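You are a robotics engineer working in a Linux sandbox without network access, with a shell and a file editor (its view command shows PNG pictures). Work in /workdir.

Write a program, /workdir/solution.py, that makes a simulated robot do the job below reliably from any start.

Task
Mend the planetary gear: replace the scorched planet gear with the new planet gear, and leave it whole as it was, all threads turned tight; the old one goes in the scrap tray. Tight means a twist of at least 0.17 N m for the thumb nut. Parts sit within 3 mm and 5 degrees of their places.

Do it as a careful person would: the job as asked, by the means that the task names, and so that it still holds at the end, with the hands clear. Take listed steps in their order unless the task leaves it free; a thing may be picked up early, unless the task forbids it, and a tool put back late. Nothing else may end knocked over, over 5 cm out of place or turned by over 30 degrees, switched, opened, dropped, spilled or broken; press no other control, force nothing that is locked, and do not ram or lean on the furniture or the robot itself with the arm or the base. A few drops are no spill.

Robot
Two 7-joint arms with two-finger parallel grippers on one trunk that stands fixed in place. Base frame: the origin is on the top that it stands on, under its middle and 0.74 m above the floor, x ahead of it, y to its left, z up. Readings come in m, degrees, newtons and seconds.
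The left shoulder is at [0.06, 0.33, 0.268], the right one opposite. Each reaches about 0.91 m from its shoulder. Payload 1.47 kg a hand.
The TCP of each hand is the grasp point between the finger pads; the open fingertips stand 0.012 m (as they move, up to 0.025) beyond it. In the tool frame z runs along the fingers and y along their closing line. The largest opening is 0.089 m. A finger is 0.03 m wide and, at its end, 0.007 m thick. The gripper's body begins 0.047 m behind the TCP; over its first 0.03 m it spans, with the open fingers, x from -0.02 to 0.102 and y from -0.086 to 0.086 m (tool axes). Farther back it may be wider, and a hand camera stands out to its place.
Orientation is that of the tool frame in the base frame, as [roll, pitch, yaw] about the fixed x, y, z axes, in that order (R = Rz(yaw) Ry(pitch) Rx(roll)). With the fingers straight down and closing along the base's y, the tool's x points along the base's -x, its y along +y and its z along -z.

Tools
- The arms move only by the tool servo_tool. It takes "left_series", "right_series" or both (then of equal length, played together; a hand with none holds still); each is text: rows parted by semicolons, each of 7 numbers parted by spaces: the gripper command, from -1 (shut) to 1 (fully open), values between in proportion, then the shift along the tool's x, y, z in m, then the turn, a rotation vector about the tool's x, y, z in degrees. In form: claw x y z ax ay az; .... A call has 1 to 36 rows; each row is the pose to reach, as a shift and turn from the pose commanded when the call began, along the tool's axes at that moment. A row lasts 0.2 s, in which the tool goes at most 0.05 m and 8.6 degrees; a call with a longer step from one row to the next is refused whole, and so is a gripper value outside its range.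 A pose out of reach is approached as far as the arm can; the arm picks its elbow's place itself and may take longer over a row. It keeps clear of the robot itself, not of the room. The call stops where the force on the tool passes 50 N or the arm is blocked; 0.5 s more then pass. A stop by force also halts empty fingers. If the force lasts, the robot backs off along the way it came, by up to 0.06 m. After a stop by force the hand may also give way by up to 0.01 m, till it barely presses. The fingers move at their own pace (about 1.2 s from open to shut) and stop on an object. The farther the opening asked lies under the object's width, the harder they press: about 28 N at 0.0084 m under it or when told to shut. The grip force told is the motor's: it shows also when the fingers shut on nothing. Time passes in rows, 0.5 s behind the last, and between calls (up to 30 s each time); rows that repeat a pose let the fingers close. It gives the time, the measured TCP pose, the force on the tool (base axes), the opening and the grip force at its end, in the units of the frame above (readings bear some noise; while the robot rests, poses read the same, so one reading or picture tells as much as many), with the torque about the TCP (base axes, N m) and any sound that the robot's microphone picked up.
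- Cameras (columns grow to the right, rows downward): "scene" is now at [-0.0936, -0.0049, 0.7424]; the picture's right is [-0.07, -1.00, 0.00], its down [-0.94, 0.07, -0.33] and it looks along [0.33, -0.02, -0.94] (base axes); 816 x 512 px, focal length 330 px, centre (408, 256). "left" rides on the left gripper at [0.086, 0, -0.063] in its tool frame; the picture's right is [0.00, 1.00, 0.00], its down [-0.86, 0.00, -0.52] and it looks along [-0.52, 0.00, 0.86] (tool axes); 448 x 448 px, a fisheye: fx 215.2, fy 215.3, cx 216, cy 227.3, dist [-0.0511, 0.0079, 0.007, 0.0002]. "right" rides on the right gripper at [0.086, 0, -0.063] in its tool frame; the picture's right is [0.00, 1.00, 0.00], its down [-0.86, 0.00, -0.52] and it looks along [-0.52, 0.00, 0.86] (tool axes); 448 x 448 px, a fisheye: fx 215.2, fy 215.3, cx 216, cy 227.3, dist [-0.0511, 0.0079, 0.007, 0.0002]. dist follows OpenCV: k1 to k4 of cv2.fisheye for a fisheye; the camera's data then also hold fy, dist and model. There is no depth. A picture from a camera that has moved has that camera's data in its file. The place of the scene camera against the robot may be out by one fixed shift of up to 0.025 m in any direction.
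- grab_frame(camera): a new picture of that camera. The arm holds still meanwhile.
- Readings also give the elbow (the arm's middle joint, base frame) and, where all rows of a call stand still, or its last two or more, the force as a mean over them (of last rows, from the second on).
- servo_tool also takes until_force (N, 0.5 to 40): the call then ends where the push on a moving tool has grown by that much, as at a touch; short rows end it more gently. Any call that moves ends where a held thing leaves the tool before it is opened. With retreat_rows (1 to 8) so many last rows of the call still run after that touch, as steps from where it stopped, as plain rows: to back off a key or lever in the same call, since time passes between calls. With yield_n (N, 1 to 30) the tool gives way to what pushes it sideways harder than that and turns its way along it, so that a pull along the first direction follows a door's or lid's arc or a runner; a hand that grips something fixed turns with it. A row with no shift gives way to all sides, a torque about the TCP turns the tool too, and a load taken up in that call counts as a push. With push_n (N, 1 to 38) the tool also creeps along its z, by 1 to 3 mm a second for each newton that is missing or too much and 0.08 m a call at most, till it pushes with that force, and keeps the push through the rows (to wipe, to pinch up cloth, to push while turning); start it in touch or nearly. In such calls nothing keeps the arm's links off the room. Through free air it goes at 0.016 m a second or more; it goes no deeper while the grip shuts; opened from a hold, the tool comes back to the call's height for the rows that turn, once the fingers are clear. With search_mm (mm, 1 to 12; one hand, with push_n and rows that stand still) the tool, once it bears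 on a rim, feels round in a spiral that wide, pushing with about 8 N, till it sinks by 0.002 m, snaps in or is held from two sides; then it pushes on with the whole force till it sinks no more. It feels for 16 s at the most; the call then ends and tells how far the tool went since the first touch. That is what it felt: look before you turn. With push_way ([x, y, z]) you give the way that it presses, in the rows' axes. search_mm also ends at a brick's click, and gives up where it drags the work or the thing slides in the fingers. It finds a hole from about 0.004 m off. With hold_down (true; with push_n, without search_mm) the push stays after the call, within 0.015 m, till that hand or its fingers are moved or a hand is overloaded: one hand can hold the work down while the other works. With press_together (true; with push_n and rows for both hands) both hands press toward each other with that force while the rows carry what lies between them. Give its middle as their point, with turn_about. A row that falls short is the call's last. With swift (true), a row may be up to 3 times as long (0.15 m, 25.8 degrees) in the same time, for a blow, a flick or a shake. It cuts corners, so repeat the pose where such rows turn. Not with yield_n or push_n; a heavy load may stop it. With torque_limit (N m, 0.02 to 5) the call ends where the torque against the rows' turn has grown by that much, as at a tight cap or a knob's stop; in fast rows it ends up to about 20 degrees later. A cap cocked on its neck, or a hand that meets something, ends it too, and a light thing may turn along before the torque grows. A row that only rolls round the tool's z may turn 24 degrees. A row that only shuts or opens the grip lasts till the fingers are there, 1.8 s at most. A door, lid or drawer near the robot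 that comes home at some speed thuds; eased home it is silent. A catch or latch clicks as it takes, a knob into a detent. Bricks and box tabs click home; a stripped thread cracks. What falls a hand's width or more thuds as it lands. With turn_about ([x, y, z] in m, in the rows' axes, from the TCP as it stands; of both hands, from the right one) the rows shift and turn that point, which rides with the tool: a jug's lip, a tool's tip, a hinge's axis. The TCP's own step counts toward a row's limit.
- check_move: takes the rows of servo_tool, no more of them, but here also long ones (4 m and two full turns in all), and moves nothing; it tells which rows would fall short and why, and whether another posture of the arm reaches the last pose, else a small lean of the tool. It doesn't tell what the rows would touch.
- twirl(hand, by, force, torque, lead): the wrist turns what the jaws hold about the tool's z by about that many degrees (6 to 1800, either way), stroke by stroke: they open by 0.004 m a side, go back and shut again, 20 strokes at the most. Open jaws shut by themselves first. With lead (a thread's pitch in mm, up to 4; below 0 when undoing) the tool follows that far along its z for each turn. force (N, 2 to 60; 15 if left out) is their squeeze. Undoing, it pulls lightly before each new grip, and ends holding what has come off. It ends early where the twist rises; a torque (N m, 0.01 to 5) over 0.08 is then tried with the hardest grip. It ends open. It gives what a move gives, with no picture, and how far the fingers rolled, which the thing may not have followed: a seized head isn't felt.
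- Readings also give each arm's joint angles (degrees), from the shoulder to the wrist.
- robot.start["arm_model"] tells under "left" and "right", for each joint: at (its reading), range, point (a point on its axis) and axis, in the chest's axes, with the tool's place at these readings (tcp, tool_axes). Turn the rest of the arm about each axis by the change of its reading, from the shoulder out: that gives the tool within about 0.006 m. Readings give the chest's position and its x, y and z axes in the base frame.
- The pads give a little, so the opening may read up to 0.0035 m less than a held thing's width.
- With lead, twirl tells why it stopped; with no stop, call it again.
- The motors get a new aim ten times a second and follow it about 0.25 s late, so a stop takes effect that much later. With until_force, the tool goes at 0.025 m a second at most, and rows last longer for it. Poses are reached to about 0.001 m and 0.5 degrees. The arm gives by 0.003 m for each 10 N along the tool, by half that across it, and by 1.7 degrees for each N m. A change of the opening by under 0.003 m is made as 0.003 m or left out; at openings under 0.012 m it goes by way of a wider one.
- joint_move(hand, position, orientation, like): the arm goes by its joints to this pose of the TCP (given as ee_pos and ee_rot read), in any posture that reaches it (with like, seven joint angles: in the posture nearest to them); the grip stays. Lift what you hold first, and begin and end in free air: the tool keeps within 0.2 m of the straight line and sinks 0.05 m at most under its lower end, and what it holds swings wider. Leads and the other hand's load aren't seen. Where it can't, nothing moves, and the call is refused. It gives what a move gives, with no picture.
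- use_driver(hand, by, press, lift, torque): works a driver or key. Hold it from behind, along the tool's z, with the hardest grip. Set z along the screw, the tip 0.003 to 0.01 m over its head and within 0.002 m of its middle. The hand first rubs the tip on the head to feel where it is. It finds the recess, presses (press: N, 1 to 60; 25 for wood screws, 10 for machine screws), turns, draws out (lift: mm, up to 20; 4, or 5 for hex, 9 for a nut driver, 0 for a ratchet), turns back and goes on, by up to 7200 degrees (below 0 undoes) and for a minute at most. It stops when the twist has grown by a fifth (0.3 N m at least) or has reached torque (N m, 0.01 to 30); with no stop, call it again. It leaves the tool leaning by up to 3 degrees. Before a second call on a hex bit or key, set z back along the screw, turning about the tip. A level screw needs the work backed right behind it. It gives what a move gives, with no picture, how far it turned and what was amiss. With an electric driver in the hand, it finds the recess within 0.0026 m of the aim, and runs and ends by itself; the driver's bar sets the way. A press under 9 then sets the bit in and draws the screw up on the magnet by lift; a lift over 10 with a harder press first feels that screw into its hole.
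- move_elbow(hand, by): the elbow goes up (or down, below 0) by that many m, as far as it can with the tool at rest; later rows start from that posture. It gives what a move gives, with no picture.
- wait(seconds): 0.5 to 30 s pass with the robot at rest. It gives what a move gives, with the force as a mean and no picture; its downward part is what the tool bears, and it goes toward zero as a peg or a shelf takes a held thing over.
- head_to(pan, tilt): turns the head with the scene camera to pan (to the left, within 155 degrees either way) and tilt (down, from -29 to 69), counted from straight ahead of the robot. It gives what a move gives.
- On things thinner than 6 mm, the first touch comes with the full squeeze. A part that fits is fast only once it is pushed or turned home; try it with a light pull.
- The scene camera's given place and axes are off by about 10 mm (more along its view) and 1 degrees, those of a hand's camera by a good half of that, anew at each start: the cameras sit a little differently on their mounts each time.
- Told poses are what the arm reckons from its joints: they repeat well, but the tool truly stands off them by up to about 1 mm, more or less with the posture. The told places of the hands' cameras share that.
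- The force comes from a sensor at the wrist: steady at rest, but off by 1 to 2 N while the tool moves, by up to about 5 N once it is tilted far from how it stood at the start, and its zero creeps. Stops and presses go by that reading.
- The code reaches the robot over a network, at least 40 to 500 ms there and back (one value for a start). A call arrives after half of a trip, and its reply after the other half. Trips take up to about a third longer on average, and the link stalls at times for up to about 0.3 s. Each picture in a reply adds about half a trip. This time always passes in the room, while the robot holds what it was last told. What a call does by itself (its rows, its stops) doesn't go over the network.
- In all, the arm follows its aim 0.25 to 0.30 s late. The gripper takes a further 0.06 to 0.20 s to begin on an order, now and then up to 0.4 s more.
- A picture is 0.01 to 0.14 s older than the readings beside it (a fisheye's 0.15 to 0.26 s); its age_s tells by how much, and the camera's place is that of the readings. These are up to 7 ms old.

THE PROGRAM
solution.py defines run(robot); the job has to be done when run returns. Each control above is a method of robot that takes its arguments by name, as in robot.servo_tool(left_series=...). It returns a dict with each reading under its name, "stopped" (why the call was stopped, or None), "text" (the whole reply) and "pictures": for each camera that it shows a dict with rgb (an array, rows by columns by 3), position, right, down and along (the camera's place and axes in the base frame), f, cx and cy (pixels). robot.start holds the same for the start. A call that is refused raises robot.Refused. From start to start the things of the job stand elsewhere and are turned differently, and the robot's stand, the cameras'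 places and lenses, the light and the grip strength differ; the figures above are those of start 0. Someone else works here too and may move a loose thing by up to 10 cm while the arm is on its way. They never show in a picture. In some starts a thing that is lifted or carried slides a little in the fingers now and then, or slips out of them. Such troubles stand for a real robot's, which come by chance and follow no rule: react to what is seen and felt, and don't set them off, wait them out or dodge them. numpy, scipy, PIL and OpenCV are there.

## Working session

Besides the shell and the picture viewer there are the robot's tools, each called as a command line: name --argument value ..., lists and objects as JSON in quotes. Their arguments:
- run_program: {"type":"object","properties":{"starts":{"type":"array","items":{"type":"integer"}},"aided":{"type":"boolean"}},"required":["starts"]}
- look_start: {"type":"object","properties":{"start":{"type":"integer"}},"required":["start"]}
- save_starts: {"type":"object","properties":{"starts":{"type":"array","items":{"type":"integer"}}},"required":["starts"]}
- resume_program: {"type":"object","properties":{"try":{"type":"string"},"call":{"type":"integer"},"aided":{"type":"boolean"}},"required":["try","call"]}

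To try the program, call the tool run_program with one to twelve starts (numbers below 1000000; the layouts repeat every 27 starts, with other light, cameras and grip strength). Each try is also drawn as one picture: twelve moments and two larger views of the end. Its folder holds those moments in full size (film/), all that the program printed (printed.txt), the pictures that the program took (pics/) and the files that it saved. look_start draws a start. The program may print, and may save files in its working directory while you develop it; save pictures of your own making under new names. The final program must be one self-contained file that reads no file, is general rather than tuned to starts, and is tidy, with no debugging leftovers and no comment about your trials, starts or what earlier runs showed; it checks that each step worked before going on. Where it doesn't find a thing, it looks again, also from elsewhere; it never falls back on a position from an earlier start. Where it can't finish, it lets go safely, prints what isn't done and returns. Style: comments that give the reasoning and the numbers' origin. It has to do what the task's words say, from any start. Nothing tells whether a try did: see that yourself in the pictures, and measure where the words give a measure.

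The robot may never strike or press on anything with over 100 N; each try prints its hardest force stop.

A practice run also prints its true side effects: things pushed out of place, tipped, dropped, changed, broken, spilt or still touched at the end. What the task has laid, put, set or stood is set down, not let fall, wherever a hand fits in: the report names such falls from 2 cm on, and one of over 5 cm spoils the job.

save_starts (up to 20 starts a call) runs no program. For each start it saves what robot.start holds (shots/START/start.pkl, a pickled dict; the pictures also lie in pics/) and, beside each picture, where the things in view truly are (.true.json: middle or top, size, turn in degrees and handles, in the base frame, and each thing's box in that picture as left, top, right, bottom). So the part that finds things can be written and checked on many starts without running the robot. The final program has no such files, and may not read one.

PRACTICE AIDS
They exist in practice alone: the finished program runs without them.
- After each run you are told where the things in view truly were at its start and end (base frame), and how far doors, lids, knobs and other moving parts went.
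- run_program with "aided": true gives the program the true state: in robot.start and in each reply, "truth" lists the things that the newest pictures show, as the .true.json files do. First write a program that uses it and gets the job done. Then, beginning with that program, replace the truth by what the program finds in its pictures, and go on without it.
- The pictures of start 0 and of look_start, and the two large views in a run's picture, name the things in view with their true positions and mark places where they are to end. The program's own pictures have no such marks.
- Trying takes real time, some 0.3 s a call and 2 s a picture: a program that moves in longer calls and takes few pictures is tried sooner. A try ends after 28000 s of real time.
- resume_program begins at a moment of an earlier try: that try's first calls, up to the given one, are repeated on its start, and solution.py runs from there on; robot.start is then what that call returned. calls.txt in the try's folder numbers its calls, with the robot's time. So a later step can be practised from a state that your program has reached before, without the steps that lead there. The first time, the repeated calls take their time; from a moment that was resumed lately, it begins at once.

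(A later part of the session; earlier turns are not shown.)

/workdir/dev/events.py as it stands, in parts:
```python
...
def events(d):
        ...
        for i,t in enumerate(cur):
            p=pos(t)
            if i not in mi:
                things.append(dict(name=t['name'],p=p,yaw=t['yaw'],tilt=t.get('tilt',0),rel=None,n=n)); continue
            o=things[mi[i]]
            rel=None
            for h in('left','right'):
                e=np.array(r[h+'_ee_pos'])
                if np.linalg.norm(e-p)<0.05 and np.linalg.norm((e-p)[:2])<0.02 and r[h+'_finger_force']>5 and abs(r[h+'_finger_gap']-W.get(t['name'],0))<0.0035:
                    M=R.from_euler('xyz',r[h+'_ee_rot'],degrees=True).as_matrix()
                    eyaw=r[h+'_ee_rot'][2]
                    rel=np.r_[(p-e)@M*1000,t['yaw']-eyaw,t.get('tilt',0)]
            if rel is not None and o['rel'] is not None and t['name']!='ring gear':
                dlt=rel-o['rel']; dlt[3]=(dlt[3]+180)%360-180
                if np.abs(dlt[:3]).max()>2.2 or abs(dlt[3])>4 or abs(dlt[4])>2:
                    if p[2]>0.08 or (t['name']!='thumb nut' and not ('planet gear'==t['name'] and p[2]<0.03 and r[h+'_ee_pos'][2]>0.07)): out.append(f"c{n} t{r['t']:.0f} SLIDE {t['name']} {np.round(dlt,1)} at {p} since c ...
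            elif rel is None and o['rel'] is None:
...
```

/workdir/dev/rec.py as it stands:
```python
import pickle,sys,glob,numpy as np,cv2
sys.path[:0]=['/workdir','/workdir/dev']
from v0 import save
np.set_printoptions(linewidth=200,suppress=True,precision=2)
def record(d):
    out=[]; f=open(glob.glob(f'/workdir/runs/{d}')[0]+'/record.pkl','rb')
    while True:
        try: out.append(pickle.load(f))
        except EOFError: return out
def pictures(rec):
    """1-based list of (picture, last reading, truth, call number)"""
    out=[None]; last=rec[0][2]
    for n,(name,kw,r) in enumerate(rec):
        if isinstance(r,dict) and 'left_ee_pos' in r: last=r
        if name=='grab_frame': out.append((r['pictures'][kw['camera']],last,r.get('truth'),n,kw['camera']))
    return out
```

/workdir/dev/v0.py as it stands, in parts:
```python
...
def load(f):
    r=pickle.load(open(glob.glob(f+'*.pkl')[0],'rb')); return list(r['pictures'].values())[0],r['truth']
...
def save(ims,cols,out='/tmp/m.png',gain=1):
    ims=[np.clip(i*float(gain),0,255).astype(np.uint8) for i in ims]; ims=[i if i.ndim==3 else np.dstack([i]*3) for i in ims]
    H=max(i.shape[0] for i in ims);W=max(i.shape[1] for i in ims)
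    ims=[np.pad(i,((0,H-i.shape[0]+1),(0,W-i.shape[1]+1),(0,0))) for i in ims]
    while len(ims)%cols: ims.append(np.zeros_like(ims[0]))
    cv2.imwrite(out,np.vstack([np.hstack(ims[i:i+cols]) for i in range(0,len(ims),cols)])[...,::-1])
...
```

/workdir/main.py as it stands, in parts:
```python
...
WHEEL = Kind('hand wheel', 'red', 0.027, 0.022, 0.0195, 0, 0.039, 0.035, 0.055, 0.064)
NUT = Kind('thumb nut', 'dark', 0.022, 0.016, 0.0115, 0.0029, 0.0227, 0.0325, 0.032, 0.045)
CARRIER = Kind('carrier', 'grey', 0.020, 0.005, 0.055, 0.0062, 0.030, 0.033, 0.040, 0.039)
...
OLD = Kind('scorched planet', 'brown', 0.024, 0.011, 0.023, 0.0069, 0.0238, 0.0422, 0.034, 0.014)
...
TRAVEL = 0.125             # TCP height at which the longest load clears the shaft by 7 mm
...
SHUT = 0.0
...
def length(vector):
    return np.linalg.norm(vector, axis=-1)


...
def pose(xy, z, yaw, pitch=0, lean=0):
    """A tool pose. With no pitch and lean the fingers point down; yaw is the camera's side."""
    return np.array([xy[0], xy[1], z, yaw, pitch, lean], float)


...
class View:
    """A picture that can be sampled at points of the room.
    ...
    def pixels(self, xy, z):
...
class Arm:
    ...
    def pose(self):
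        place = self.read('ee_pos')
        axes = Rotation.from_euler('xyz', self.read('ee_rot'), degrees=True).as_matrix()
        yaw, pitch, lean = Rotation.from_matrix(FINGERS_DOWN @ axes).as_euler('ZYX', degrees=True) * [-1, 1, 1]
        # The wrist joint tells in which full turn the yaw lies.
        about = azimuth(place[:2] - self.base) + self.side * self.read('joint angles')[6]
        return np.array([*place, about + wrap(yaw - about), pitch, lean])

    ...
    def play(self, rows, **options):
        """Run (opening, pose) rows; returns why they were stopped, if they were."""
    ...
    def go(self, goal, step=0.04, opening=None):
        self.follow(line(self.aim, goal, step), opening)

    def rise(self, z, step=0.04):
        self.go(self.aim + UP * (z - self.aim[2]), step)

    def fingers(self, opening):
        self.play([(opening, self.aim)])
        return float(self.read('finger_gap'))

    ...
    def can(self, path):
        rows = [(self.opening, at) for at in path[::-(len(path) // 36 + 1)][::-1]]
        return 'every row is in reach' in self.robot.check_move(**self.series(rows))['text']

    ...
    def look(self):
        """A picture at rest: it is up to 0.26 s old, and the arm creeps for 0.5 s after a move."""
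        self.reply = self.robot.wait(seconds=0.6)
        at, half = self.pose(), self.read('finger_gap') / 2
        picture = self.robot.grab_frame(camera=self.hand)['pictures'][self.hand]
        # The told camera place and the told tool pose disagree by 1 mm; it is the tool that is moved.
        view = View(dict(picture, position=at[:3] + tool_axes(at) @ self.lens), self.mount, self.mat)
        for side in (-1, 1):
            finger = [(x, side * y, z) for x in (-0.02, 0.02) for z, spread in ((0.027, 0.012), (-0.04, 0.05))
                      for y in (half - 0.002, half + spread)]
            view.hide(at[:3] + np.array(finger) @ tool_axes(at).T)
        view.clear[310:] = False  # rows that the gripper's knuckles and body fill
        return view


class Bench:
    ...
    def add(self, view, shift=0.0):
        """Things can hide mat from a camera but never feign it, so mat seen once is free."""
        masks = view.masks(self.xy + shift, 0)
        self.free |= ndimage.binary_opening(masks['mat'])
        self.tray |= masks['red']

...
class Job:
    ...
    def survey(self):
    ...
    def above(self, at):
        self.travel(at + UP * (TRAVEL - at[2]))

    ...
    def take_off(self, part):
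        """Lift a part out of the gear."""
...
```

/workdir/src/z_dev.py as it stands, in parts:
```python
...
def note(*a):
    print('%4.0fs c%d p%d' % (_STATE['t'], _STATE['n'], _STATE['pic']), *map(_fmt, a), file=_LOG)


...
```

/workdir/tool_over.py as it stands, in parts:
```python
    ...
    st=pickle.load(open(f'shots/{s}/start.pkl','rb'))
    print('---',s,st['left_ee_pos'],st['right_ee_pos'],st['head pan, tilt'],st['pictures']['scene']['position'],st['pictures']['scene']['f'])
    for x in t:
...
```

```bash
cd /workdir && python - <<'E'
import sys; sys.path.insert(0,'dev')
from rec import *
rec=record('018_start8'); P=pictures(rec)
ims=[cv2.resize(P[i][0]['rgb'],None,fx=1.3,fy=1.3,interpolation=cv2.INTER_CUBIC) for i in (17,22,37,48,53,68)]
save(ims,3,gain=1.3)
E
```

```text
(no output)
```

View /tmp/m.png

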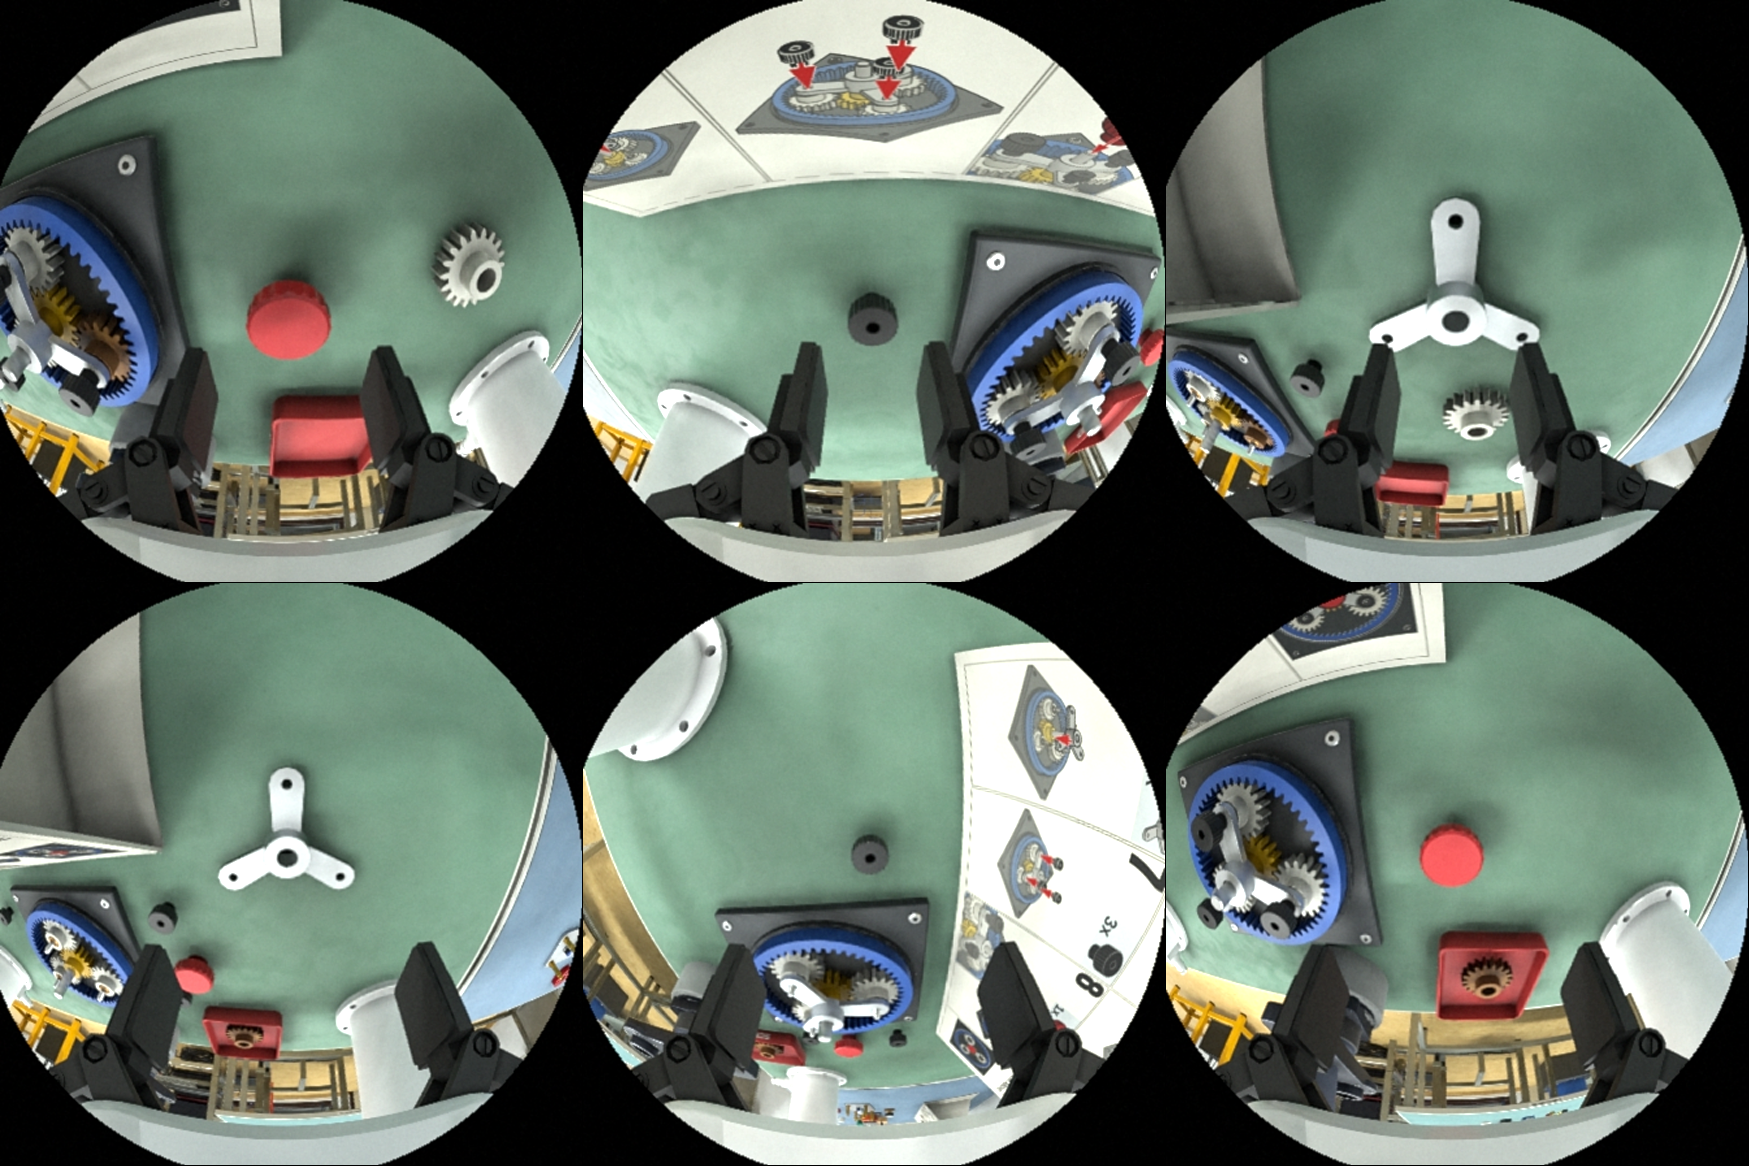

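```bash
cd /workdir && cat > dev/drop_test.py <<'E'


def run(robot):
    job = Job(robot)
    job.survey()
    rng = np.random.default_rng(int(abs(robot.start['pictures']['scene']['position'][0]) * 1e7) % 100000)
    order = [job.wheel, *job.nuts, job.carrier, job.old]
    for k, part in enumerate(order):
        job.take_off(part)
        arm, hold = job.arm, job.hold
        foot, step = rng.choice([0.09, 0.06, 0.035]), rng.choice([0.04, 0.02])
        y = arm.centre[1] + (-0.2, -0.11, -0.04, 0.03, 0.13, -0.15)[k]
        a = pose((0.285, y - 2.8 * step), foot + hold.hang, 0)
        job.above(a)
        arm.go(a, 0.02)
        rows = [(SHUT if i < 2 else 0.07, a + np.array([0, step * (i + 1), 0, 0, 0, 0])) for i in range(5)]
        stopped = arm.play(rows)
        job.hold = None
        arm.fingers(0.07)
        arm.rise(TRAVEL + 0.02)
        arm.look()
        name = {WHEEL: 'hand wheel', NUT: 'thumb nut', CARRIER: 'planet carrier', OLD: 'scorched planet gear'}[part.kind]
        arm.reply = robot.wait(seconds=2)
        ts = [t for t in arm.reply['truth'] if t['name'] == name]
        t = min(ts, key=lambda t: length(np.array(t['centre'][:2]) - [0.285, y]), default=None)
        note('DROP', name, foot, step, y, t and (t['centre'], t['tilt'], t['foot_top_z']))
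E
cat main.py dev/drop_test.py src/z_dev.py > solution.py; grep -l '"yaw": 180\|"yaw": -180' shots/*/*scene*.true.json 2>/dev/null | head -0; python - <<'E'
import json,glob
for s in range(27):
    f=glob.glob(f'/workdir/shots/{s}/**/*scene*.true.json',recursive=True)
    if not f: print(s,None); continue
    t=json.load(open(f[0])); t=t if isinstance(t,list) else t.get('things',t)
    g=lambda n:[(x.get('centre',x.get('top'))[:2]) for x in t if x['name']==n]
    print(s,g('ring gear'),[p for p,x in zip(g('planet gear'),[x for x in t if x['name']=='planet gear']) if x['centre'][2]<0.02],g('scrap'))
E
```

```text
0 [[0.145, -0.035]] [[0.268, 0.085]] [[0.22, 0.24]]
1 [[0.145, 0.065]] [[0.2, 0.224]] [[0.22, 0.34]]
2 [[0.145, 0.065]] [[0.215, 0.207]] [[0.22, 0.34]]
3 [[0.145, -0.035]] [[0.05, 0.123]] [[0.22, 0.24]]
4 [[0.155, 0.035]] [[0.097, -0.091]] [[0.104, -0.211]]
5 [[0.145, -0.085]] [[0.18, 0.079]] [[0.22, 0.19]]
6 [[0.145, -0.035]] [[0.123, 0.099]] [[0.22, 0.24]]
7 [[0.145, -0.035]] [[0.07, 0.156]] [[0.288, 0.141]]
8 [[0.155, 0.035]] [[0.182, -0.222]] [[0.015, -0.151]]
9 [[0.155, 0.035]] [[0.177, -0.119]] [[0.033, -0.184]]
10 [[0.145, 0.015]] [[0.292, 0.029]] [[0.175, 0.186]]
11 [[0.155, 0.035]] [[0.158, -0.159]] [[0.007, -0.138]]
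12 [[0.145, -0.085]] [[0.245, 0.072]] [[0.22, 0.19]]
13 [[0.155, 0.035]] [[0.089, 0.176]] [[0.116, -0.14]]
14 [[0.145, 0.065]] [[0.283, 0.182]] [[0.22, 0.34]]
15 [[0.155, 0.035]] [[0.156, -0.159]] [[0.019, -0.173]]
16 [[0.155, 0.035]] [[0.185, -0.12]] [[0.022, -0.155]]
17 [[0.155, 0.035]] [[0.149, -0.116]] [[0.042, -0.148]]
18 [[0.145, -0.035]] [[0.116, 0.167]] [[0.22, 0.24]]
19 [[0.155, 0.035]] [[0.221, -0.125]] [[0.04, -0.17]]
20 [[0.155, 0.035]] [[0.141, -0.095]] [[0.012, -0.157]]
21 [[0.155, 0.035]] [[0.044, -0.095]] [[0.109, -0.209]]
22 [[0.155, 0.035]] [[0.21, -0.113]] [[0.074, -0.147]]
23 [[0.155, 0.035]] [[0.007, 0.165]] [[0.15, -0.195]]
24 [[0.145, -0.035]] [[0.309, 0.117]] [[0.22, 0.24]]
25 [[0.145, -0.035]] [[0.131, 0.118]] [[0.22, 0.24]]
26 [[0.145, -0.035]] [[0.113, 0.105]] [[0.22, 0.24]]
```

run_program --starts '[0,3,5,6,7,18,25,26]' --aided true

```text
start 0: the program ran to its end; ended at 460 s after 241 calls; force stops 0; side effects: pg nut1 on the floor; pg worn was dropped, not set down; picture: runs/019_start0/film.png
truly, at the start (base frame, m): ring gear middle [0.145, -0.035, 0.022], turned -180.0 degrees; planet gear middle [0.1, -0.035, 0.026], turned -170.0 degrees; planet gear middle [0.168, -0.074, 0.026], turned -50.0 degrees; planet gear middle [0.268, 0.085, 0.012], turned 5.0 degrees; sun gear middle [0.145, -0.035, 0.045], turned -180.0 degrees; planet carrier middle [0.134, -0.035, 0.049], turned 90.0 degrees; thumb nut middle [0.1, -0.035, 0.056], turned 90.0 degrees; thumb nut middle [0.167, -0.074, 0.056], turned 90.0 degrees; thumb nut middle [0.168, 0.004, 0.056], turned 90.0 degrees; hand wheel middle [0.145, -0.035, 0.078], turned -180.0 degrees; scorched planet gear middle [0.167, 0.004, 0.026], turned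 70.0 degrees; scrap top [0.22, 0.24, 0.004], turned 90.0 degrees; scrap tray middle [0.22, 0.24, 0.012], turned 90.0 degrees
truly, at the end (base frame, m): ring gear middle [0.145, -0.035, 0.022], turned -180.0 degrees; planet gear middle [0.1, -0.035, 0.026], turned -170.0 degrees; planet gear middle [0.167, -0.074, 0.026], turned -50.0 degrees; bronze bush middle [0.167, 0.004, 0.026], turned 91.0 degrees; planet gear middle [0.268, 0.085, 0.012], turned 5.0 degrees; sun gear middle [0.145, -0.035, 0.045], turned -180.0 degrees; planet carrier middle [0.302, 0.107, 0.016], turned 33.0 degrees; thumb nut middle [0.295, -0.029, 0.011], turned 179.0 degrees; thumb nut middle [0.674, -0.127, -0.729], turned -20.0 degrees; thumb nut middle [0.282, 0.037, 0.011], turned -145.0 degrees; hand wheel middle [0.29, -0.152, 0.014], turned 160.0 degrees; scorched planet gear middle [0.284, -0.19, 0.02], turned 14.0 degrees; scrap top [0.22, 0.24, 0.004], turned 90.0 degrees; vacuum gauge middle [0.09, 0.81, 0.018], turned 90.0 degrees; adapter disc middle [0.29, 0.8, 0.007], turned 110.0 degrees; gauge stand middle [0.09, 0.81, 0.005], turned 90.0 degrees

start 3: the program ran to its end; ended at 517 s after 240 calls; force stops 0; side effects: none; picture: runs/019_start3/film.png
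truly, at the start (base frame, m): ring gear middle [0.145, -0.035, 0.022], turned -180.0 degrees; planet gear middle [0.1, -0.035, 0.026], turned -170.0 degrees; planet gear middle [0.168, -0.074, 0.026], turned -50.0 degrees; planet gear middle [0.05, 0.123, 0.012], turned -21.0 degrees; sun gear middle [0.145, -0.035, 0.045], turned -180.0 degrees; planet carrier middle [0.134, -0.035, 0.049], turned 90.0 degrees; thumb nut middle [0.1, -0.035, 0.056], turned 90.0 degrees; thumb nut middle [0.167, -0.074, 0.056], turned 90.0 degrees; thumb nut middle [0.168, 0.004, 0.056], turned 90.0 degrees; hand wheel middle [0.145, -0.035, 0.078], turned -180.0 degrees; scorched planet gear middle [0.167, 0.004, 0.026], turned 70.0 degrees; scrap top [0.22, 0.24, 0.004], turned 90.0 degrees; scrap tray middle [0.22, 0.24, 0.012], turned 90.0 degrees
truly, at the end (base frame, m): ring gear middle [0.145, -0.035, 0.022], turned -180.0 degrees; planet gear middle [0.1, -0.035, 0.026], turned -170.0 degrees; bronze bush middle [0.167, -0.074, 0.026], turned 89.0 degrees; planet gear middle [0.167, -0.074, 0.026], turned -50.0 degrees; bronze bush middle [0.167, 0.004, 0.026], turned 89.0 degrees; planet gear middle [0.05, 0.123, 0.012], turned -21.0 degrees; sun gear middle [0.145, -0.035, 0.045], turned -180.0 degrees; planet carrier middle [0.279, 0.088, 0.01], turned 150.0 degrees; thumb nut middle [0.291, -0.034, 0.011], turned -169.0 degrees; thumb nut middle [0.285, -0.004, 0.011], turned 149.0 degrees; thumb nut middle [0.285, -0.111, 0.011], turned 163.0 degrees; hand wheel middle [0.284, -0.259, 0.02], turned 178.0 degrees; scorched planet gear middle [0.286, -0.184, 0.012], turned 17.0 degrees; scrap top [0.22, 0.24, 0.004], turned 90.0 degrees; adapter disc middle [0.29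, 0.8, 0.007], turned 110.0 degrees; gripper plate middle [0.185, 0.74, 0.024], turned 94.0 degrees

start 5: the program ran to its end; ended at 537 s after 249 calls; force stops 0; side effects: none; picture: runs/019_start5/film.png
truly, at the start (base frame, m): ring gear middle [0.145, -0.085, 0.022], turned -180.0 degrees; planet gear middle [0.1, -0.085, 0.026], turned -170.0 degrees; planet gear middle [0.168, -0.124, 0.026], turned -50.0 degrees; planet gear middle [0.18, 0.079, 0.012], turned 97.0 degrees; sun gear middle [0.145, -0.085, 0.045], turned -180.0 degrees; planet carrier middle [0.134, -0.085, 0.049], turned 90.0 degrees; thumb nut middle [0.1, -0.085, 0.056], turned 90.0 degrees; thumb nut middle [0.167, -0.124, 0.056], turned 90.0 degrees; thumb nut middle [0.168, -0.046, 0.056], turned 90.0 degrees; hand wheel middle [0.145, -0.085, 0.078], turned -180.0 degrees; scorched planet gear middle [0.167, -0.046, 0.026], turned 70.0 degrees; scrap top [0.22, 0.19, 0.004], turned 90.0 degrees; scrap tray middle [0.22, 0.19, 0.012], turned 90.0 degrees
truly, at the end (base frame, m): ring gear middle [0.145, -0.085, 0.022], turned -180.0 degrees; planet gear middle [0.1, -0.085, 0.026], turned -170.0 degrees; bronze bush middle [0.168, -0.124, 0.026], turned 89.0 degrees; planet gear middle [0.168, -0.124, 0.026], turned -50.0 degrees; bronze bush middle [0.167, -0.046, 0.026], turned 92.0 degrees; planet gear middle [0.18, 0.079, 0.012], turned 97.0 degrees; sun gear middle [0.145, -0.085, 0.045], turned -180.0 degrees; planet carrier middle [0.274, 0.033, 0.01], turned 149.0 degrees; thumb nut middle [0.207, -0.218, 0.011], turned 44.0 degrees; thumb nut middle [0.286, -0.052, 0.011], turned 150.0 degrees; thumb nut middle [0.27, -0.219, 0.011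], turned 123.0 degrees; hand wheel middle [0.31, -0.184, 0.014], turned 158.0 degrees; scorched planet gear middle [0.287, -0.252, 0.012], turned 5.0 degrees; scrap top [0.22, 0.19, 0.004], turned 90.0 degrees; scrap tray middle [0.22, 0.19, 0.012], turned 90.0 degrees; adapter disc middle [0.29, 0.75, 0.007], turned 110.0 degrees

start 6: the program ran to its end; ended at 459 s after 247 calls; force stops 0; side effects: none; picture: runs/019_start6/film.png
truly, at the start (base frame, m): ring gear middle [0.145, -0.035, 0.022], turned -180.0 degrees; planet gear middle [0.1, -0.035, 0.026], turned -170.0 degrees; planet gear middle [0.168, -0.074, 0.026], turned -50.0 degrees; planet gear middle [0.123, 0.099, 0.012], turned -75.0 degrees; sun gear middle [0.145, -0.035, 0.045], turned -180.0 degrees; planet carrier middle [0.134, -0.035, 0.049], turned 90.0 degrees; thumb nut middle [0.1, -0.035, 0.056], turned 90.0 degrees; thumb nut middle [0.167, -0.074, 0.056], turned 90.0 degrees; thumb nut middle [0.168, 0.004, 0.056], turned 90.0 degrees; hand wheel middle [0.145, -0.035, 0.078], turned -180.0 degrees; scorched planet gear middle [0.167, 0.004, 0.026], turned 70.0 degrees; scrap top [0.22, 0.24, 0.004], turned 90.0 degrees; scrap tray middle [0.22, 0.24, 0.012], turned 90.0 degrees
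truly, at the end (base frame, m): ring gear middle [0.145, -0.035, 0.022], turned 180.0 degrees; planet gear middle [0.1, -0.035, 0.026], turned -170.0 degrees; planet gear middle [0.167, -0.074, 0.026], turned -50.0 degrees; bronze bush middle [0.168, 0.004, 0.026], turned 90.0 degrees; planet gear middle [0.123, 0.099, 0.012], turned -75.0 degrees; sun gear middle [0.145, -0.035, 0.045], turned -180.0 degrees; planet carrier middle [0.269, 0.082, 0.01], turned 143.0 degrees; thumb nut middle [0.254, -0.116, 0.011], turned 174.0 degrees; thumb nut middle [0.327, -0.078, 0.011], turned 21.0 degrees; thumb nut middle [0.28, -0.057, 0.011], turned -117.0 degrees; hand wheel middle [0.283, -0.204, 0.016], turned -175.0 degrees; scorched planet gear middle [0.287, -0.181, 0.027], turned 7.0 degrees; scrap top [0.22, 0.24, 0.004], turned 90.0 degrees; scrap tray middle [0.22, 0.24, 0.012], turned 90.0 degrees; vacuum gauge middle [0.09, 0.81, 0.018], turned 90.0 degrees; adapter disc middle [0.29, 0.8, 0.007], turned 110.0 degrees

start 7: the program ran to its end; ended at 497 s after 246 calls; force stops 0; side effects: none; picture: runs/019_start7/film.png
truly, at the start (base frame, m): ring gear middle [0.145, -0.035, 0.022], turned -180.0 degrees; planet gear middle [0.1, -0.035, 0.026], turned -170.0 degrees; planet gear middle [0.168, -0.074, 0.026], turned -50.0 degrees; planet gear middle [0.07, 0.156, 0.012], turned -170.0 degrees; sun gear middle [0.145, -0.035, 0.045], turned -180.0 degrees; planet carrier middle [0.134, -0.035, 0.049], turned 90.0 degrees; thumb nut middle [0.1, -0.035, 0.056], turned 90.0 degrees; thumb nut middle [0.167, -0.074, 0.056], turned 90.0 degrees; thumb nut middle [0.168, 0.004, 0.056], turned 90.0 degrees; hand wheel middle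 [0.145, -0.035, 0.078], turned -180.0 degrees; scorched planet gear middle [0.167, 0.004, 0.026], turned 70.0 degrees; scrap top [0.288, 0.141, 0.004], turned 57.0 degrees; scrap tray middle [0.288, 0.141, 0.012], turned 57.0 degrees
truly, at the end (base frame, m): ring gear middle [0.145, -0.035, 0.022], turned -180.0 degrees; planet gear middle [0.1, -0.035, 0.026], turned -170.0 degrees; bronze bush middle [0.167, -0.074, 0.025], turned 90.0 degrees; planet gear middle [0.167, -0.074, 0.026], turned -50.0 degrees; bronze bush middle [0.168, 0.004, 0.026], turned 91.0 degrees; planet gear middle [0.07, 0.156, 0.012], turned -170.0 degrees; sun gear middle [0.145, -0.035, 0.045], turned -180.0 degrees; planet carrier middle [0.289, 0.127, 0.027], turned 8.0 degrees; thumb nut middle [0.295, -0.065, 0.011], turned 177.0 degrees; thumb nut middle [0.297, 0.038, 0.011], turned 174.0 degrees; thumb nut middle [0.308, -0.096, 0.011], turned 54.0 degrees; hand wheel middle [0.288, -0.312, 0.014], turned -175.0 degrees; scorched planet gear middle [0.286, -0.191, 0.012], turned 16.0 degrees; scrap top [0.288, 0.141, 0.004], turned 57.0 degrees; scrap tray middle [0.288, 0.141, 0.012], turned 57.0 degrees; adapter disc middle [0.29, 0.8, 0.007], turned 110.0 degrees

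start 18: the program ran to its end; ended at 500 s after 206 calls; force stops 0; side effects: none; picture: runs/019_start18/film.png
truly, at the start (base frame, m): ring gear middle [0.145, -0.035, 0.022], turned -180.0 degrees; planet gear middle [0.1, -0.035, 0.026], turned -170.0 degrees; planet gear middle [0.168, -0.074, 0.026], turned -50.0 degrees; planet gear middle [0.116, 0.167, 0.012], turned 130.0 degrees; sun gear middle [0.145, -0.035, 0.045], turned -180.0 degrees; planet carrier middle [0.134, -0.035, 0.049], turned 90.0 degrees; thumb nut middle [0.1, -0.035, 0.056], turned 90.0 degrees; thumb nut middle [0.167, -0.074, 0.056], turned 90.0 degrees; thumb nut middle [0.168, 0.004, 0.056], turned 90.0 degrees; hand wheel middle [0.145, -0.035, 0.078], turned -180.0 degrees; scorched planet gear middle [0.167, 0.004, 0.026], turned 70.0 degrees; scrap top [0.22, 0.24, 0.004], turned 90.0 degrees; scrap tray middle [0.22, 0.24, 0.012], turned 90.0 degrees
truly, at the end (base frame, m): ring gear middle [0.145, -0.035, 0.022], turned 180.0 degrees; planet gear middle [0.1, -0.035, 0.026], turned -169.0 degrees; planet gear middle [0.168, -0.074, 0.026], turned -50.0 degrees; planet gear middle [0.116, 0.167, 0.012], turned 130.0 degrees; sun gear middle [0.145, -0.035, 0.045], turned -180.0 degrees; planet carrier middle [0.134, -0.035, 0.049], turned 90.0 degrees; thumb nut middle [0.321, -0.126, 0.011], turned -128.0 degrees; thumb nut middle [0.289, -0.043, 0.011], turned -168.0 degrees; thumb nut middle [0.277, -0.187, 0.011], turned 176.0 degrees; hand wheel middle [0.286, -0.247, 0.017], turned -180.0 degrees; scorched planet gear middle [0.167, 0.004, 0.026], turned 70.0 degrees; scrap top [0.22, 0.24, 0.004], turned 90.0 degrees; scrap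 tray middle [0.22, 0.24, 0.012], turned 90.0 degrees; leaflet middle [-0.164, 0.085, 0.133], turned 90.0 degrees; adapter disc middle [0.29, 0.8, 0.007], turned 110.0 degrees; gripper plate middle [0.185, 0.74, 0.024], turned 94.0 degrees
CRASH Slipped('stopped in row 4 (right hand): the held thing left the tool; the commanded pose is now the measured one')

start 25: the program ran to its end; ended at 474 s after 246 calls; force stops 0; side effects: none; picture: runs/019_start25/film.png
truly, at the start (base frame, m): ring gear middle [0.145, -0.035, 0.022], turned -180.0 degrees; planet gear middle [0.1, -0.035, 0.026], turned -170.0 degrees; planet gear middle [0.168, -0.074, 0.026], turned -50.0 degrees; planet gear middle [0.131, 0.118, 0.012], turned -82.0 degrees; sun gear middle [0.145, -0.035, 0.045], turned -180.0 degrees; planet carrier middle [0.134, -0.035, 0.049], turned 90.0 degrees; thumb nut middle [0.1, -0.035, 0.056], turned 90.0 degrees; thumb nut middle [0.167, -0.074, 0.056], turned 90.0 degrees; thumb nut middle [0.168, 0.004, 0.056], turned 90.0 degrees; hand wheel middle [0.145, -0.035, 0.078], turned -180.0 degrees; scorched planet gear middle [0.167, 0.004, 0.026], turned 70.0 degrees; scrap top [0.22, 0.24, 0.004], turned 90.0 degrees; scrap tray middle [0.22, 0.24, 0.012], turned 90.0 degrees
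truly, at the end (base frame, m): ring gear middle [0.145, -0.035, 0.022], turned 180.0 degrees; bronze bush middle [0.1, -0.035, 0.026], turned 90.0 degrees; planet gear middle [0.1, -0.035, 0.026], turned -170.0 degrees; planet gear middle [0.168, -0.074, 0.026], turned -51.0 degrees; bronze bush middle [0.168, 0.004, 0.026], turned 90.0 degrees; planet gear middle [0.131, 0.118, 0.012], turned -82.0 degrees; sun gear middle [0.145, -0.035, 0.045], turned 179.0 degrees; planet carrier middle [0.281, 0.076, 0.021], turned 150.0 degrees; thumb nut middle [0.295, -0.114, 0.011], turned -145.0 degrees; thumb nut middle [0.251, 0.033, 0.012], turned -32.0 degrees; thumb nut middle [0.307, -0.136, 0.011], turned -89.0 degrees; hand wheel middle [0.285, -0.248, 0.017], turned 178.0 degrees; scorched planet gear middle [0.27, -0.129, 0.022], turned -33.0 degrees; scrap top [0.22, 0.24, 0.004], turned 90.0 degrees; scrap tray middle [0.22, 0.24, 0.012], turned 90.0 degrees; adapter disc middle [0.29, 0.8, 0.007], turned 110.0 degrees

start 26: the program ran to its end; ended at 471 s after 242 calls; force stops 0; side effects: none; picture: runs/019_start26/film.png
truly, at the start (base frame, m): ring gear middle [0.145, -0.035, 0.022], turned -180.0 degrees; planet gear middle [0.1, -0.035, 0.026], turned -170.0 degrees; planet gear middle [0.168, -0.074, 0.026], turned -50.0 degrees; planet gear middle [0.113, 0.105, 0.012], turned 109.0 degrees; sun gear middle [0.145, -0.035, 0.045], turned -180.0 degrees; planet carrier middle [0.134, -0.035, 0.049], turned 90.0 degrees; thumb nut middle [0.1, -0.035, 0.056], turned 90.0 degrees; thumb nut middle [0.167, -0.074, 0.056], turned 90.0 degrees; thumb nut middle [0.168, 0.004, 0.056], turned 90.0 degrees; hand wheel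 middle [0.145, -0.035, 0.078], turned -180.0 degrees; scorched planet gear middle [0.167, 0.004, 0.026], turned 70.0 degrees; scrap top [0.22, 0.24, 0.004], turned 90.0 degrees; scrap tray middle [0.22, 0.24, 0.012], turned 90.0 degrees
truly, at the end (base frame, m): ring gear middle [0.145, -0.035, 0.022], turned -180.0 degrees; planet gear middle [0.1, -0.035, 0.026], turned -170.0 degrees; planet gear middle [0.167, -0.074, 0.026], turned -50.0 degrees; bronze bush middle [0.167, 0.004, 0.026], turned 91.0 degrees; planet gear middle [0.113, 0.105, 0.012], turned 109.0 degrees; sun gear middle [0.145, -0.035, 0.045], turned 179.0 degrees; planet carrier middle [0.278, 0.099, 0.01], turned 30.0 degrees; thumb nut middle [0.294, -0.045, 0.011], turned 178.0 degrees; thumb nut middle [0.289, 0.022, 0.011], turned 163.0 degrees; thumb nut middle [0.258, -0.109, 0.011], turned 16.0 degrees; hand wheel middle [0.302, -0.284, 0.014], turned -147.0 degrees; scorched planet gear middle [0.287, -0.178, 0.012], turned 16.0 degrees; scrap top [0.22, 0.24, 0.004], turned 90.0 degrees; scrap tray middle [0.22, 0.24, 0.012], turned 90.0 degrees; vacuum gauge middle [0.09, 0.81, 0.018], turned 90.0 degrees; adapter disc middle [0.29, 0.8, 0.007], turned 110.0 degrees
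```

```bash
cd /workdir && grep -h DROP runs/019_*/log.txt | cut -d' ' -f5- | sed 's/^p[0-9]* //' | sort | cut -c1-150; tail -12 runs/019_start18/log.txt | head -3; python dev/events.py '019_start18' | cut -c1-170
```

```text
DROP hand wheel 0.0350 0.0400 -0.2850 ((0.3100, -0.1850, 0.0140), 180, (0.0000, 0.0270))
DROP hand wheel 0.0600 0.0400 -0.2345 ((0.2840, -0.2590, 0.0200), 90, (0.0000, 0.0400))
DROP hand wheel 0.0600 0.0400 -0.2348 ((0.3020, -0.2840, 0.0140), 180, (0.0000, 0.0270))
DROP hand wheel 0.0600 0.0400 -0.2354 ((0.2860, -0.2470, 0.0170), 58, (-0.0070, 0.0400))
DROP hand wheel 0.0600 0.0400 -0.2357 ((0.2850, -0.2480, 0.0170), 58, (-0.0080, 0.0410))
DROP hand wheel 0.0900 0.0200 -0.2345 ((0.2900, -0.1540, 0.0140), 180, (0.0000, 0.0270))
DROP hand wheel 0.0900 0.0200 -0.2352 ((0.2880, -0.3120, 0.0140), 180, (0.0000, 0.0270))
DROP hand wheel 0.0900 0.0200 -0.2354 ((0.2820, -0.2220, 0.0140), 0, (0.0000, 0.0270))
DROP planet carrier 0.0350 0.0200 0.0952 ((0.2780, 0.0990, 0.0100), 0, (0.0000, 0.0200))
DROP planet carrier 0.0350 0.0400 0.0450 ((0.2740, 0.0330, 0.0100), 0, (0.0000, 0.0200))
DROP planet carrier 0.0600 0.0200 0.0955 ((0.2790, 0.0880, 0.0100), 0, (0.0000, 0.0200))
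DROP planet carrier 0.0600 0.0200 0.0955 ((0.3020, 0.1070, 0.0160), 12, (-0.0080, 0.0400))
DROP planet carrier 0.0600 0.0400 0.0943 ((0.2810, 0.0760, 0.0210), 15, (0.0000, 0.0420))
DROP planet carrier 0.0900 0.0200 0.0946 ((0.2690, 0.0820, 0.0100), 0, (0.0000, 0.0200))
DROP planet carrier 0.0900 0.0200 0.0948 ((0.2890, 0.1270, 0.0270), 18, (0.0030, 0.0520))
DROP scorched planet gear 0.0350 0.0400 -0.1848 ((0.2870, -0.1780, 0.0120), 0, (0.0000, 0.0240))
DROP scorched planet gear 0.0350 0.0400 -0.2350 ((0.2870, -0.2520, 0.0120), 0, (0.0000, 0.0240))
DROP scorched planet gear 0.0600 0.0200 -0.1845 ((0.2860, -0.1840, 0.0120), 0, (0.0000, 0.0240))
DROP scorched planet gear 0.0900 0.0200 -0.1845 ((0.2840, -0.1900, 0.0200), 20, (-0.0030, 0.0420))
DROP scorched planet gear 0.0900 0.0400 -0.1852 ((0.2860, -0.1910, 0.0120), 0, (0.0000, 0.0240))
DROP scorched planet gear 0.0900 0.0400 -0.1854 ((0.2870, -0.1810, 0.0270), 57, (-0.0060, 0.0600))
DROP scorched planet gear 0.0900 0.0400 -0.1857 ((0.2700, -0.1290, 0.0220), 28, (-0.0040, 0.0490))
DROP thumb nut 0.0350 0.0200 -0.0045 ((0.2850, -0.0040, 0.0110), 0, (0.0000, 0.0220))
DROP thumb nut 0.0350 0.0200 -0.0754 ((0.2800, -0.0570, 0.0110), 90, (-0.0030, 0.0250))
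DROP thumb nut 0.0350 0.0200 -0.1445 ((0.2850, -0.1110, 0.0110), 0, (0.0000, 0.0220))
DROP thumb nut 0.0350 0.0200 -0.1448 ((0.2580, -0.1090, 0.0110), 90, (-0.0050, 0.0270))
DROP thumb nut 0.0350 0.0200 -0.1452 ((0.3080, -0.0960, 0.0110), 65, (-0.0090, 0.0300))
DROP thumb nut 0.0350 0.0200 -0.1454 ((0.2770, -0.1870, 0.0110), 180, (0.0000, 0.0220))
DROP thumb nut 0.0350 0.0200 -0.1950 ((0.2740, -0.2160, 0.0100), 64, (-0.0070, 0.0280))
DROP thumb nut 0.0350 0.0400 -0.0052 ((0.2970, 0.0380, 0.0110), 180, (0.0000, 0.0220))
DROP thumb nut 0.0350 0.0400 -0.0057 ((0.2510, 0.0320, 0.0110), 0, (0.0000, 0.0220))
DROP thumb nut 0.0350 0.0400 -0.0757 ((0.3010, -0.1370, 0.0100), 64, (-0.0070, 0.0280))
DROP thumb nut 0.0600 0.0200 -0.0048 ((0.2890, 0.0220, 0.0110), 90, (-0.0050, 0.0270))
DROP thumb nut 0.0600 0.0200 -0.0054 ((0.2890, -0.0430, 0.0110), 180, (0.0000, 0.0220))
DROP thumb nut 0.0600 0.0200 -0.0745 ((0.2950, -0.0290, 0.0110), 180, (0.0000, 0.0220))
DROP thumb nut 0.0600 0.0200 -0.0748 ((0.2940, -0.0450, 0.0110), 180, (0.0000, 0.0220))
DROP thumb nut 0.0600 0.0200 -0.0754 ((0.3210, -0.1260, 0.0110), 90, (-0.0030, 0.0250))
DROP thumb nut 0.0600 0.0200 -0.1457 ((0.3010, -0.1370, 0.0100), 64, (-0.0070, 0.0280))
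DROP thumb nut 0.0600 0.0400 -0.0745 ((0.2850, -0.1110, 0.0110), 0, (0.0000, 0.0220))
DROP thumb nut 0.0600 0.0400 -0.0752 ((0.2950, -0.0650, 0.0110), 90, (-0.0030, 0.0250))
DROP thumb nut 0.0600 0.0400 -0.1454 ((0.2810, -0.0580, 0.0110), 90, (-0.0030, 0.0250))
DROP thumb nut 0.0900 0.0200 -0.0045 ((0.2950, -0.0290, 0.0110), 180, (0.0000, 0.0220))
DROP thumb nut 0.0900 0.0200 -0.0054 ((0.2800, -0.0570, 0.0110), 90, (-0.0030, 0.0250))
DROP thumb nut 0.0900 0.0200 -0.0550 ((0.2860, -0.0520, 0.0110), 0, (0.0000, 0.0220))
DROP thumb nut 0.0900 0.0200 -0.1445 ((0.1670, -0.0740, 0.0560), 0, (0.0450, 0.0670))
DROP thumb nut 0.0900 0.0400 -0.1250 ((0.2700, -0.2190, 0.0110), 90, (-0.0030, 0.0250))
  File "solution.py", line 887, in take_off
    arm.rise(TRAVEL, 0.01)
    ~~~~~~~~^^^^^^^^^^^^^^
== 019_start18
   c69 t99 LEFT hand wheel [ 0.285 -0.348  0.074]->[ 0.286 -0.247  0.017] yaw 180.0->-180.0 tilt 58 since c68 None
   c110 t226 LEFT thumb nut [ 0.284 -0.201  0.047]->[ 0.277 -0.185  0.011] yaw 155.0->176.0 tilt 180 since c109 None
   c151 t354 LEFT thumb nut [ 0.285 -0.132  0.071]->[ 0.32  -0.126  0.011] yaw 153.0->-128.0 tilt 90 since c150 None
   c189 t475 LEFT thumb nut [ 0.285 -0.062  0.07 ]->[ 0.289 -0.042  0.012] yaw 156.0->-168.0 tilt 177 since c188 None
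   c206 t500 LEFT planet carrier [ 0.133 -0.035  0.069]->[ 0.134 -0.035  0.049] yaw 90.0->90.0 tilt 0 since c205 stopped in row 4 (right hand): the held thing left the to
```

```bash
cd /workdir && python - <<'E'
import sys; sys.path.insert(0,'dev')
from rec import *
for d,k in (('018_start2',20),('018_start10',20)):
    rec=record(d)
    for n in range(len(rec)-k,len(rec)):
        name,kw,r=rec[n]
        if name=='check_move':
            if n%5==0: print(n,len(list(kw.values())[0].split(';')),r['text'][:420].replace('\n',' '))
        elif name!='grab_frame': print(n,name,r['right_ee_pos'],r['right_ee_rot'],r['right_joint angles'])
rec=record('018_start9'); P=pictures(rec)
import main as M
ims=[]
for i in (13,14,16,17,len(P)-4,len(P)-3,len(P)-2,len(P)-1):
    ims.append(cv2.resize(P[i][0]['rgb'][150:330,126:306],None,fx=2.2,fy=2.2,interpolation=cv2.INTER_CUBIC))
save(ims,4,gain=1.2)
E
```

```text
349 wait [0.2377, 0.3416, 0.125] [179.0, 11.8, -0.1] [62.5, 67.2, 30.7, 33.1, -16.8, 87.2, 77.8]
355 8 right hand would fall short: row 3, 4, 5, 6 (row 3: the arm would meet the other arm; short by 0.025 m and 5.0 degrees; another posture of the arm reaches the last pose)
360 18 right hand would fall short: row 2, 3, 4, 5, 6, 7, 8, 9, 10, 11, 12, 13, 14, 15, 16, 17 (row 2: the arm would meet the other arm; short by 0.006 m and 0.0 degrees; another posture of the arm reaches the last pose)
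365 15 right hand would fall short: row 4, 5, 6, 7, 8, 9, 10, 11, 12, 13, 14, 15 (row 4: the arm would meet the other arm; short by 0.008 m and 5.0 degrees; another posture of the arm reaches the last pose)
508 wait [0.1803, 0.0501, 0.2003] [179.8, 0.0, 44.9] [48.4, -12.7, 23.0, 134.0, 5.6, 57.8, 23.0]
510 15 right hand would fall short: row 10, 11, 12, 13, 14, 15 (row 10: the arm would meet the robot's body; short by 0.003 m and 1.0 degrees; no clear posture reaches the last pose from here)
515 20 right hand would fall short: row 17, 18, 19, 20 (row 17: the arm would meet the robot's body; short by 0.007 m and 4.0 degrees; no clear posture reaches the last pose from here)
520 9 right hand would fall short: row 6, 7, 8, 9 (row 6: the arm would meet the robot's body; short by 0.026 m and 6.0 degrees; no clear posture reaches the last pose from here)
525 13 right hand would fall short: row 10, 11, 12, 13 (row 10: the arm would meet the robot's body; short by 0.037 m and 5.0 degrees; no clear posture reaches the last pose from here)
```

View /tmp/m.png

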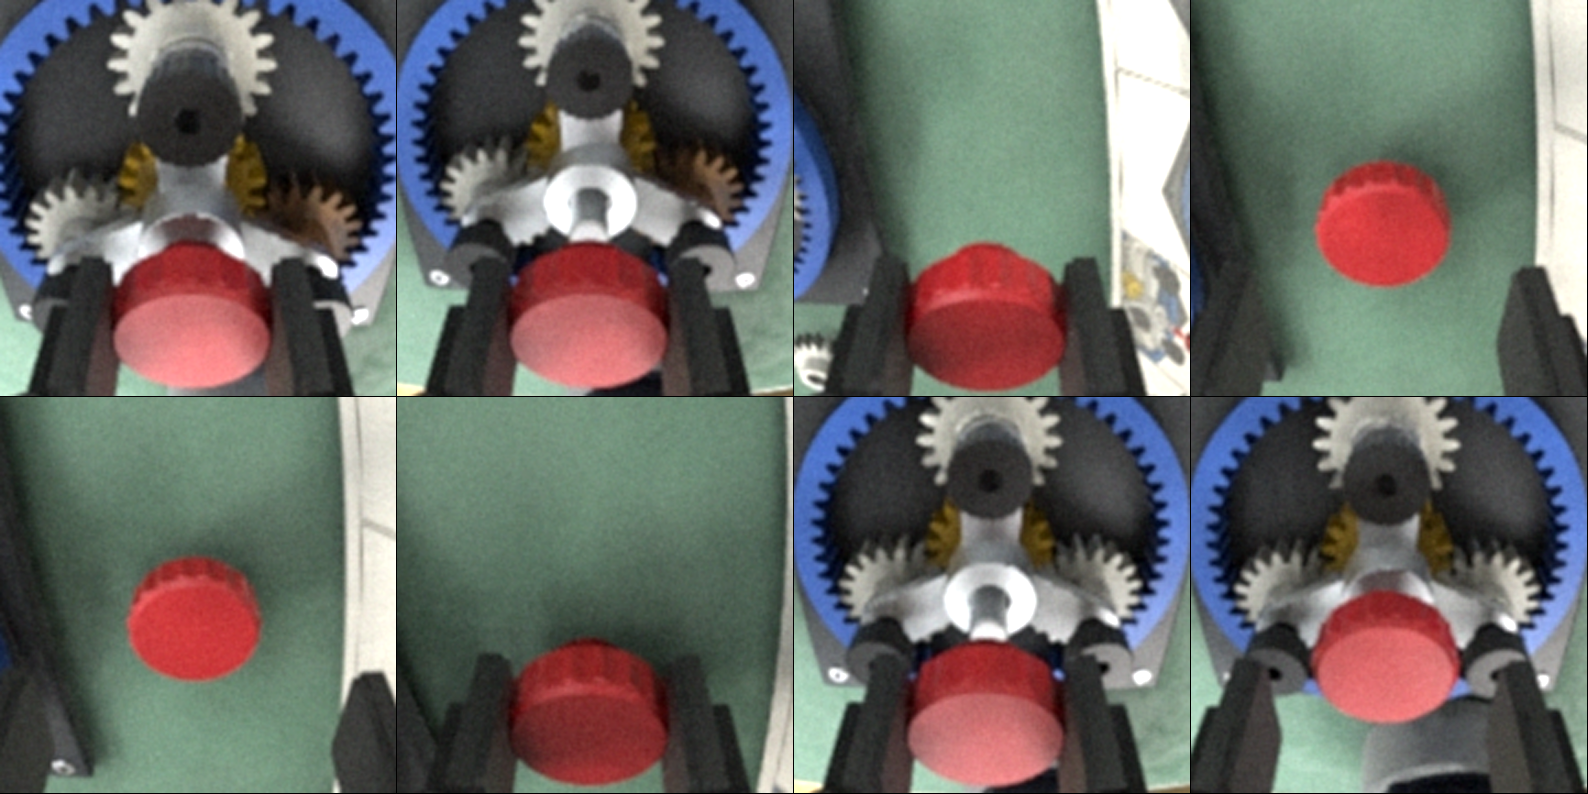

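```bash
cd /workdir && python - <<'E'
import sys; sys.path.insert(0,'dev')
from rec import *
import main as M
ims=[]
for d in ('019_start3','019_start6','019_start7','019_start25'):
    rec=record(d); P=pictures(rec)
    seen=set()
    for pic,last,truth,n,cam in P[1:]:
        if cam=='scene' or not truth or last[cam+'_finger_gap']<0.06: continue
        v=M.View(pic)
        for t in truth:
            if t['name'] in('thumb nut','hand wheel','scorched planet gear') and t['tilt']>15 and t['centre'][2]<0.03:
                key=(t['name'],round(t['centre'][0],2),round(t['centre'][1],2))
                u=v.pixels(np.array(t['centre'][:2]),t['centre'][2])
                dist=np.linalg.norm(v.place-t['centre'])
                if key in seen or np.hypot(*(u-220))>150 or u[1]>270: continue
                seen.add(key)
                c=cv2.getRectSubPix(pic['rgb'],(80,80),tuple(map(float,u)))
                c=cv2.resize(c,None,fx=3,fy=3,interpolation=cv2.INTER_CUBIC)
                cv2.putText(c,f"{t['tilt']}",(3,14),0,0.5,(255,255,0)); ims.append(c)
save(ims[:18],6,gain=1.4)
E
```

```text
(no output)
```

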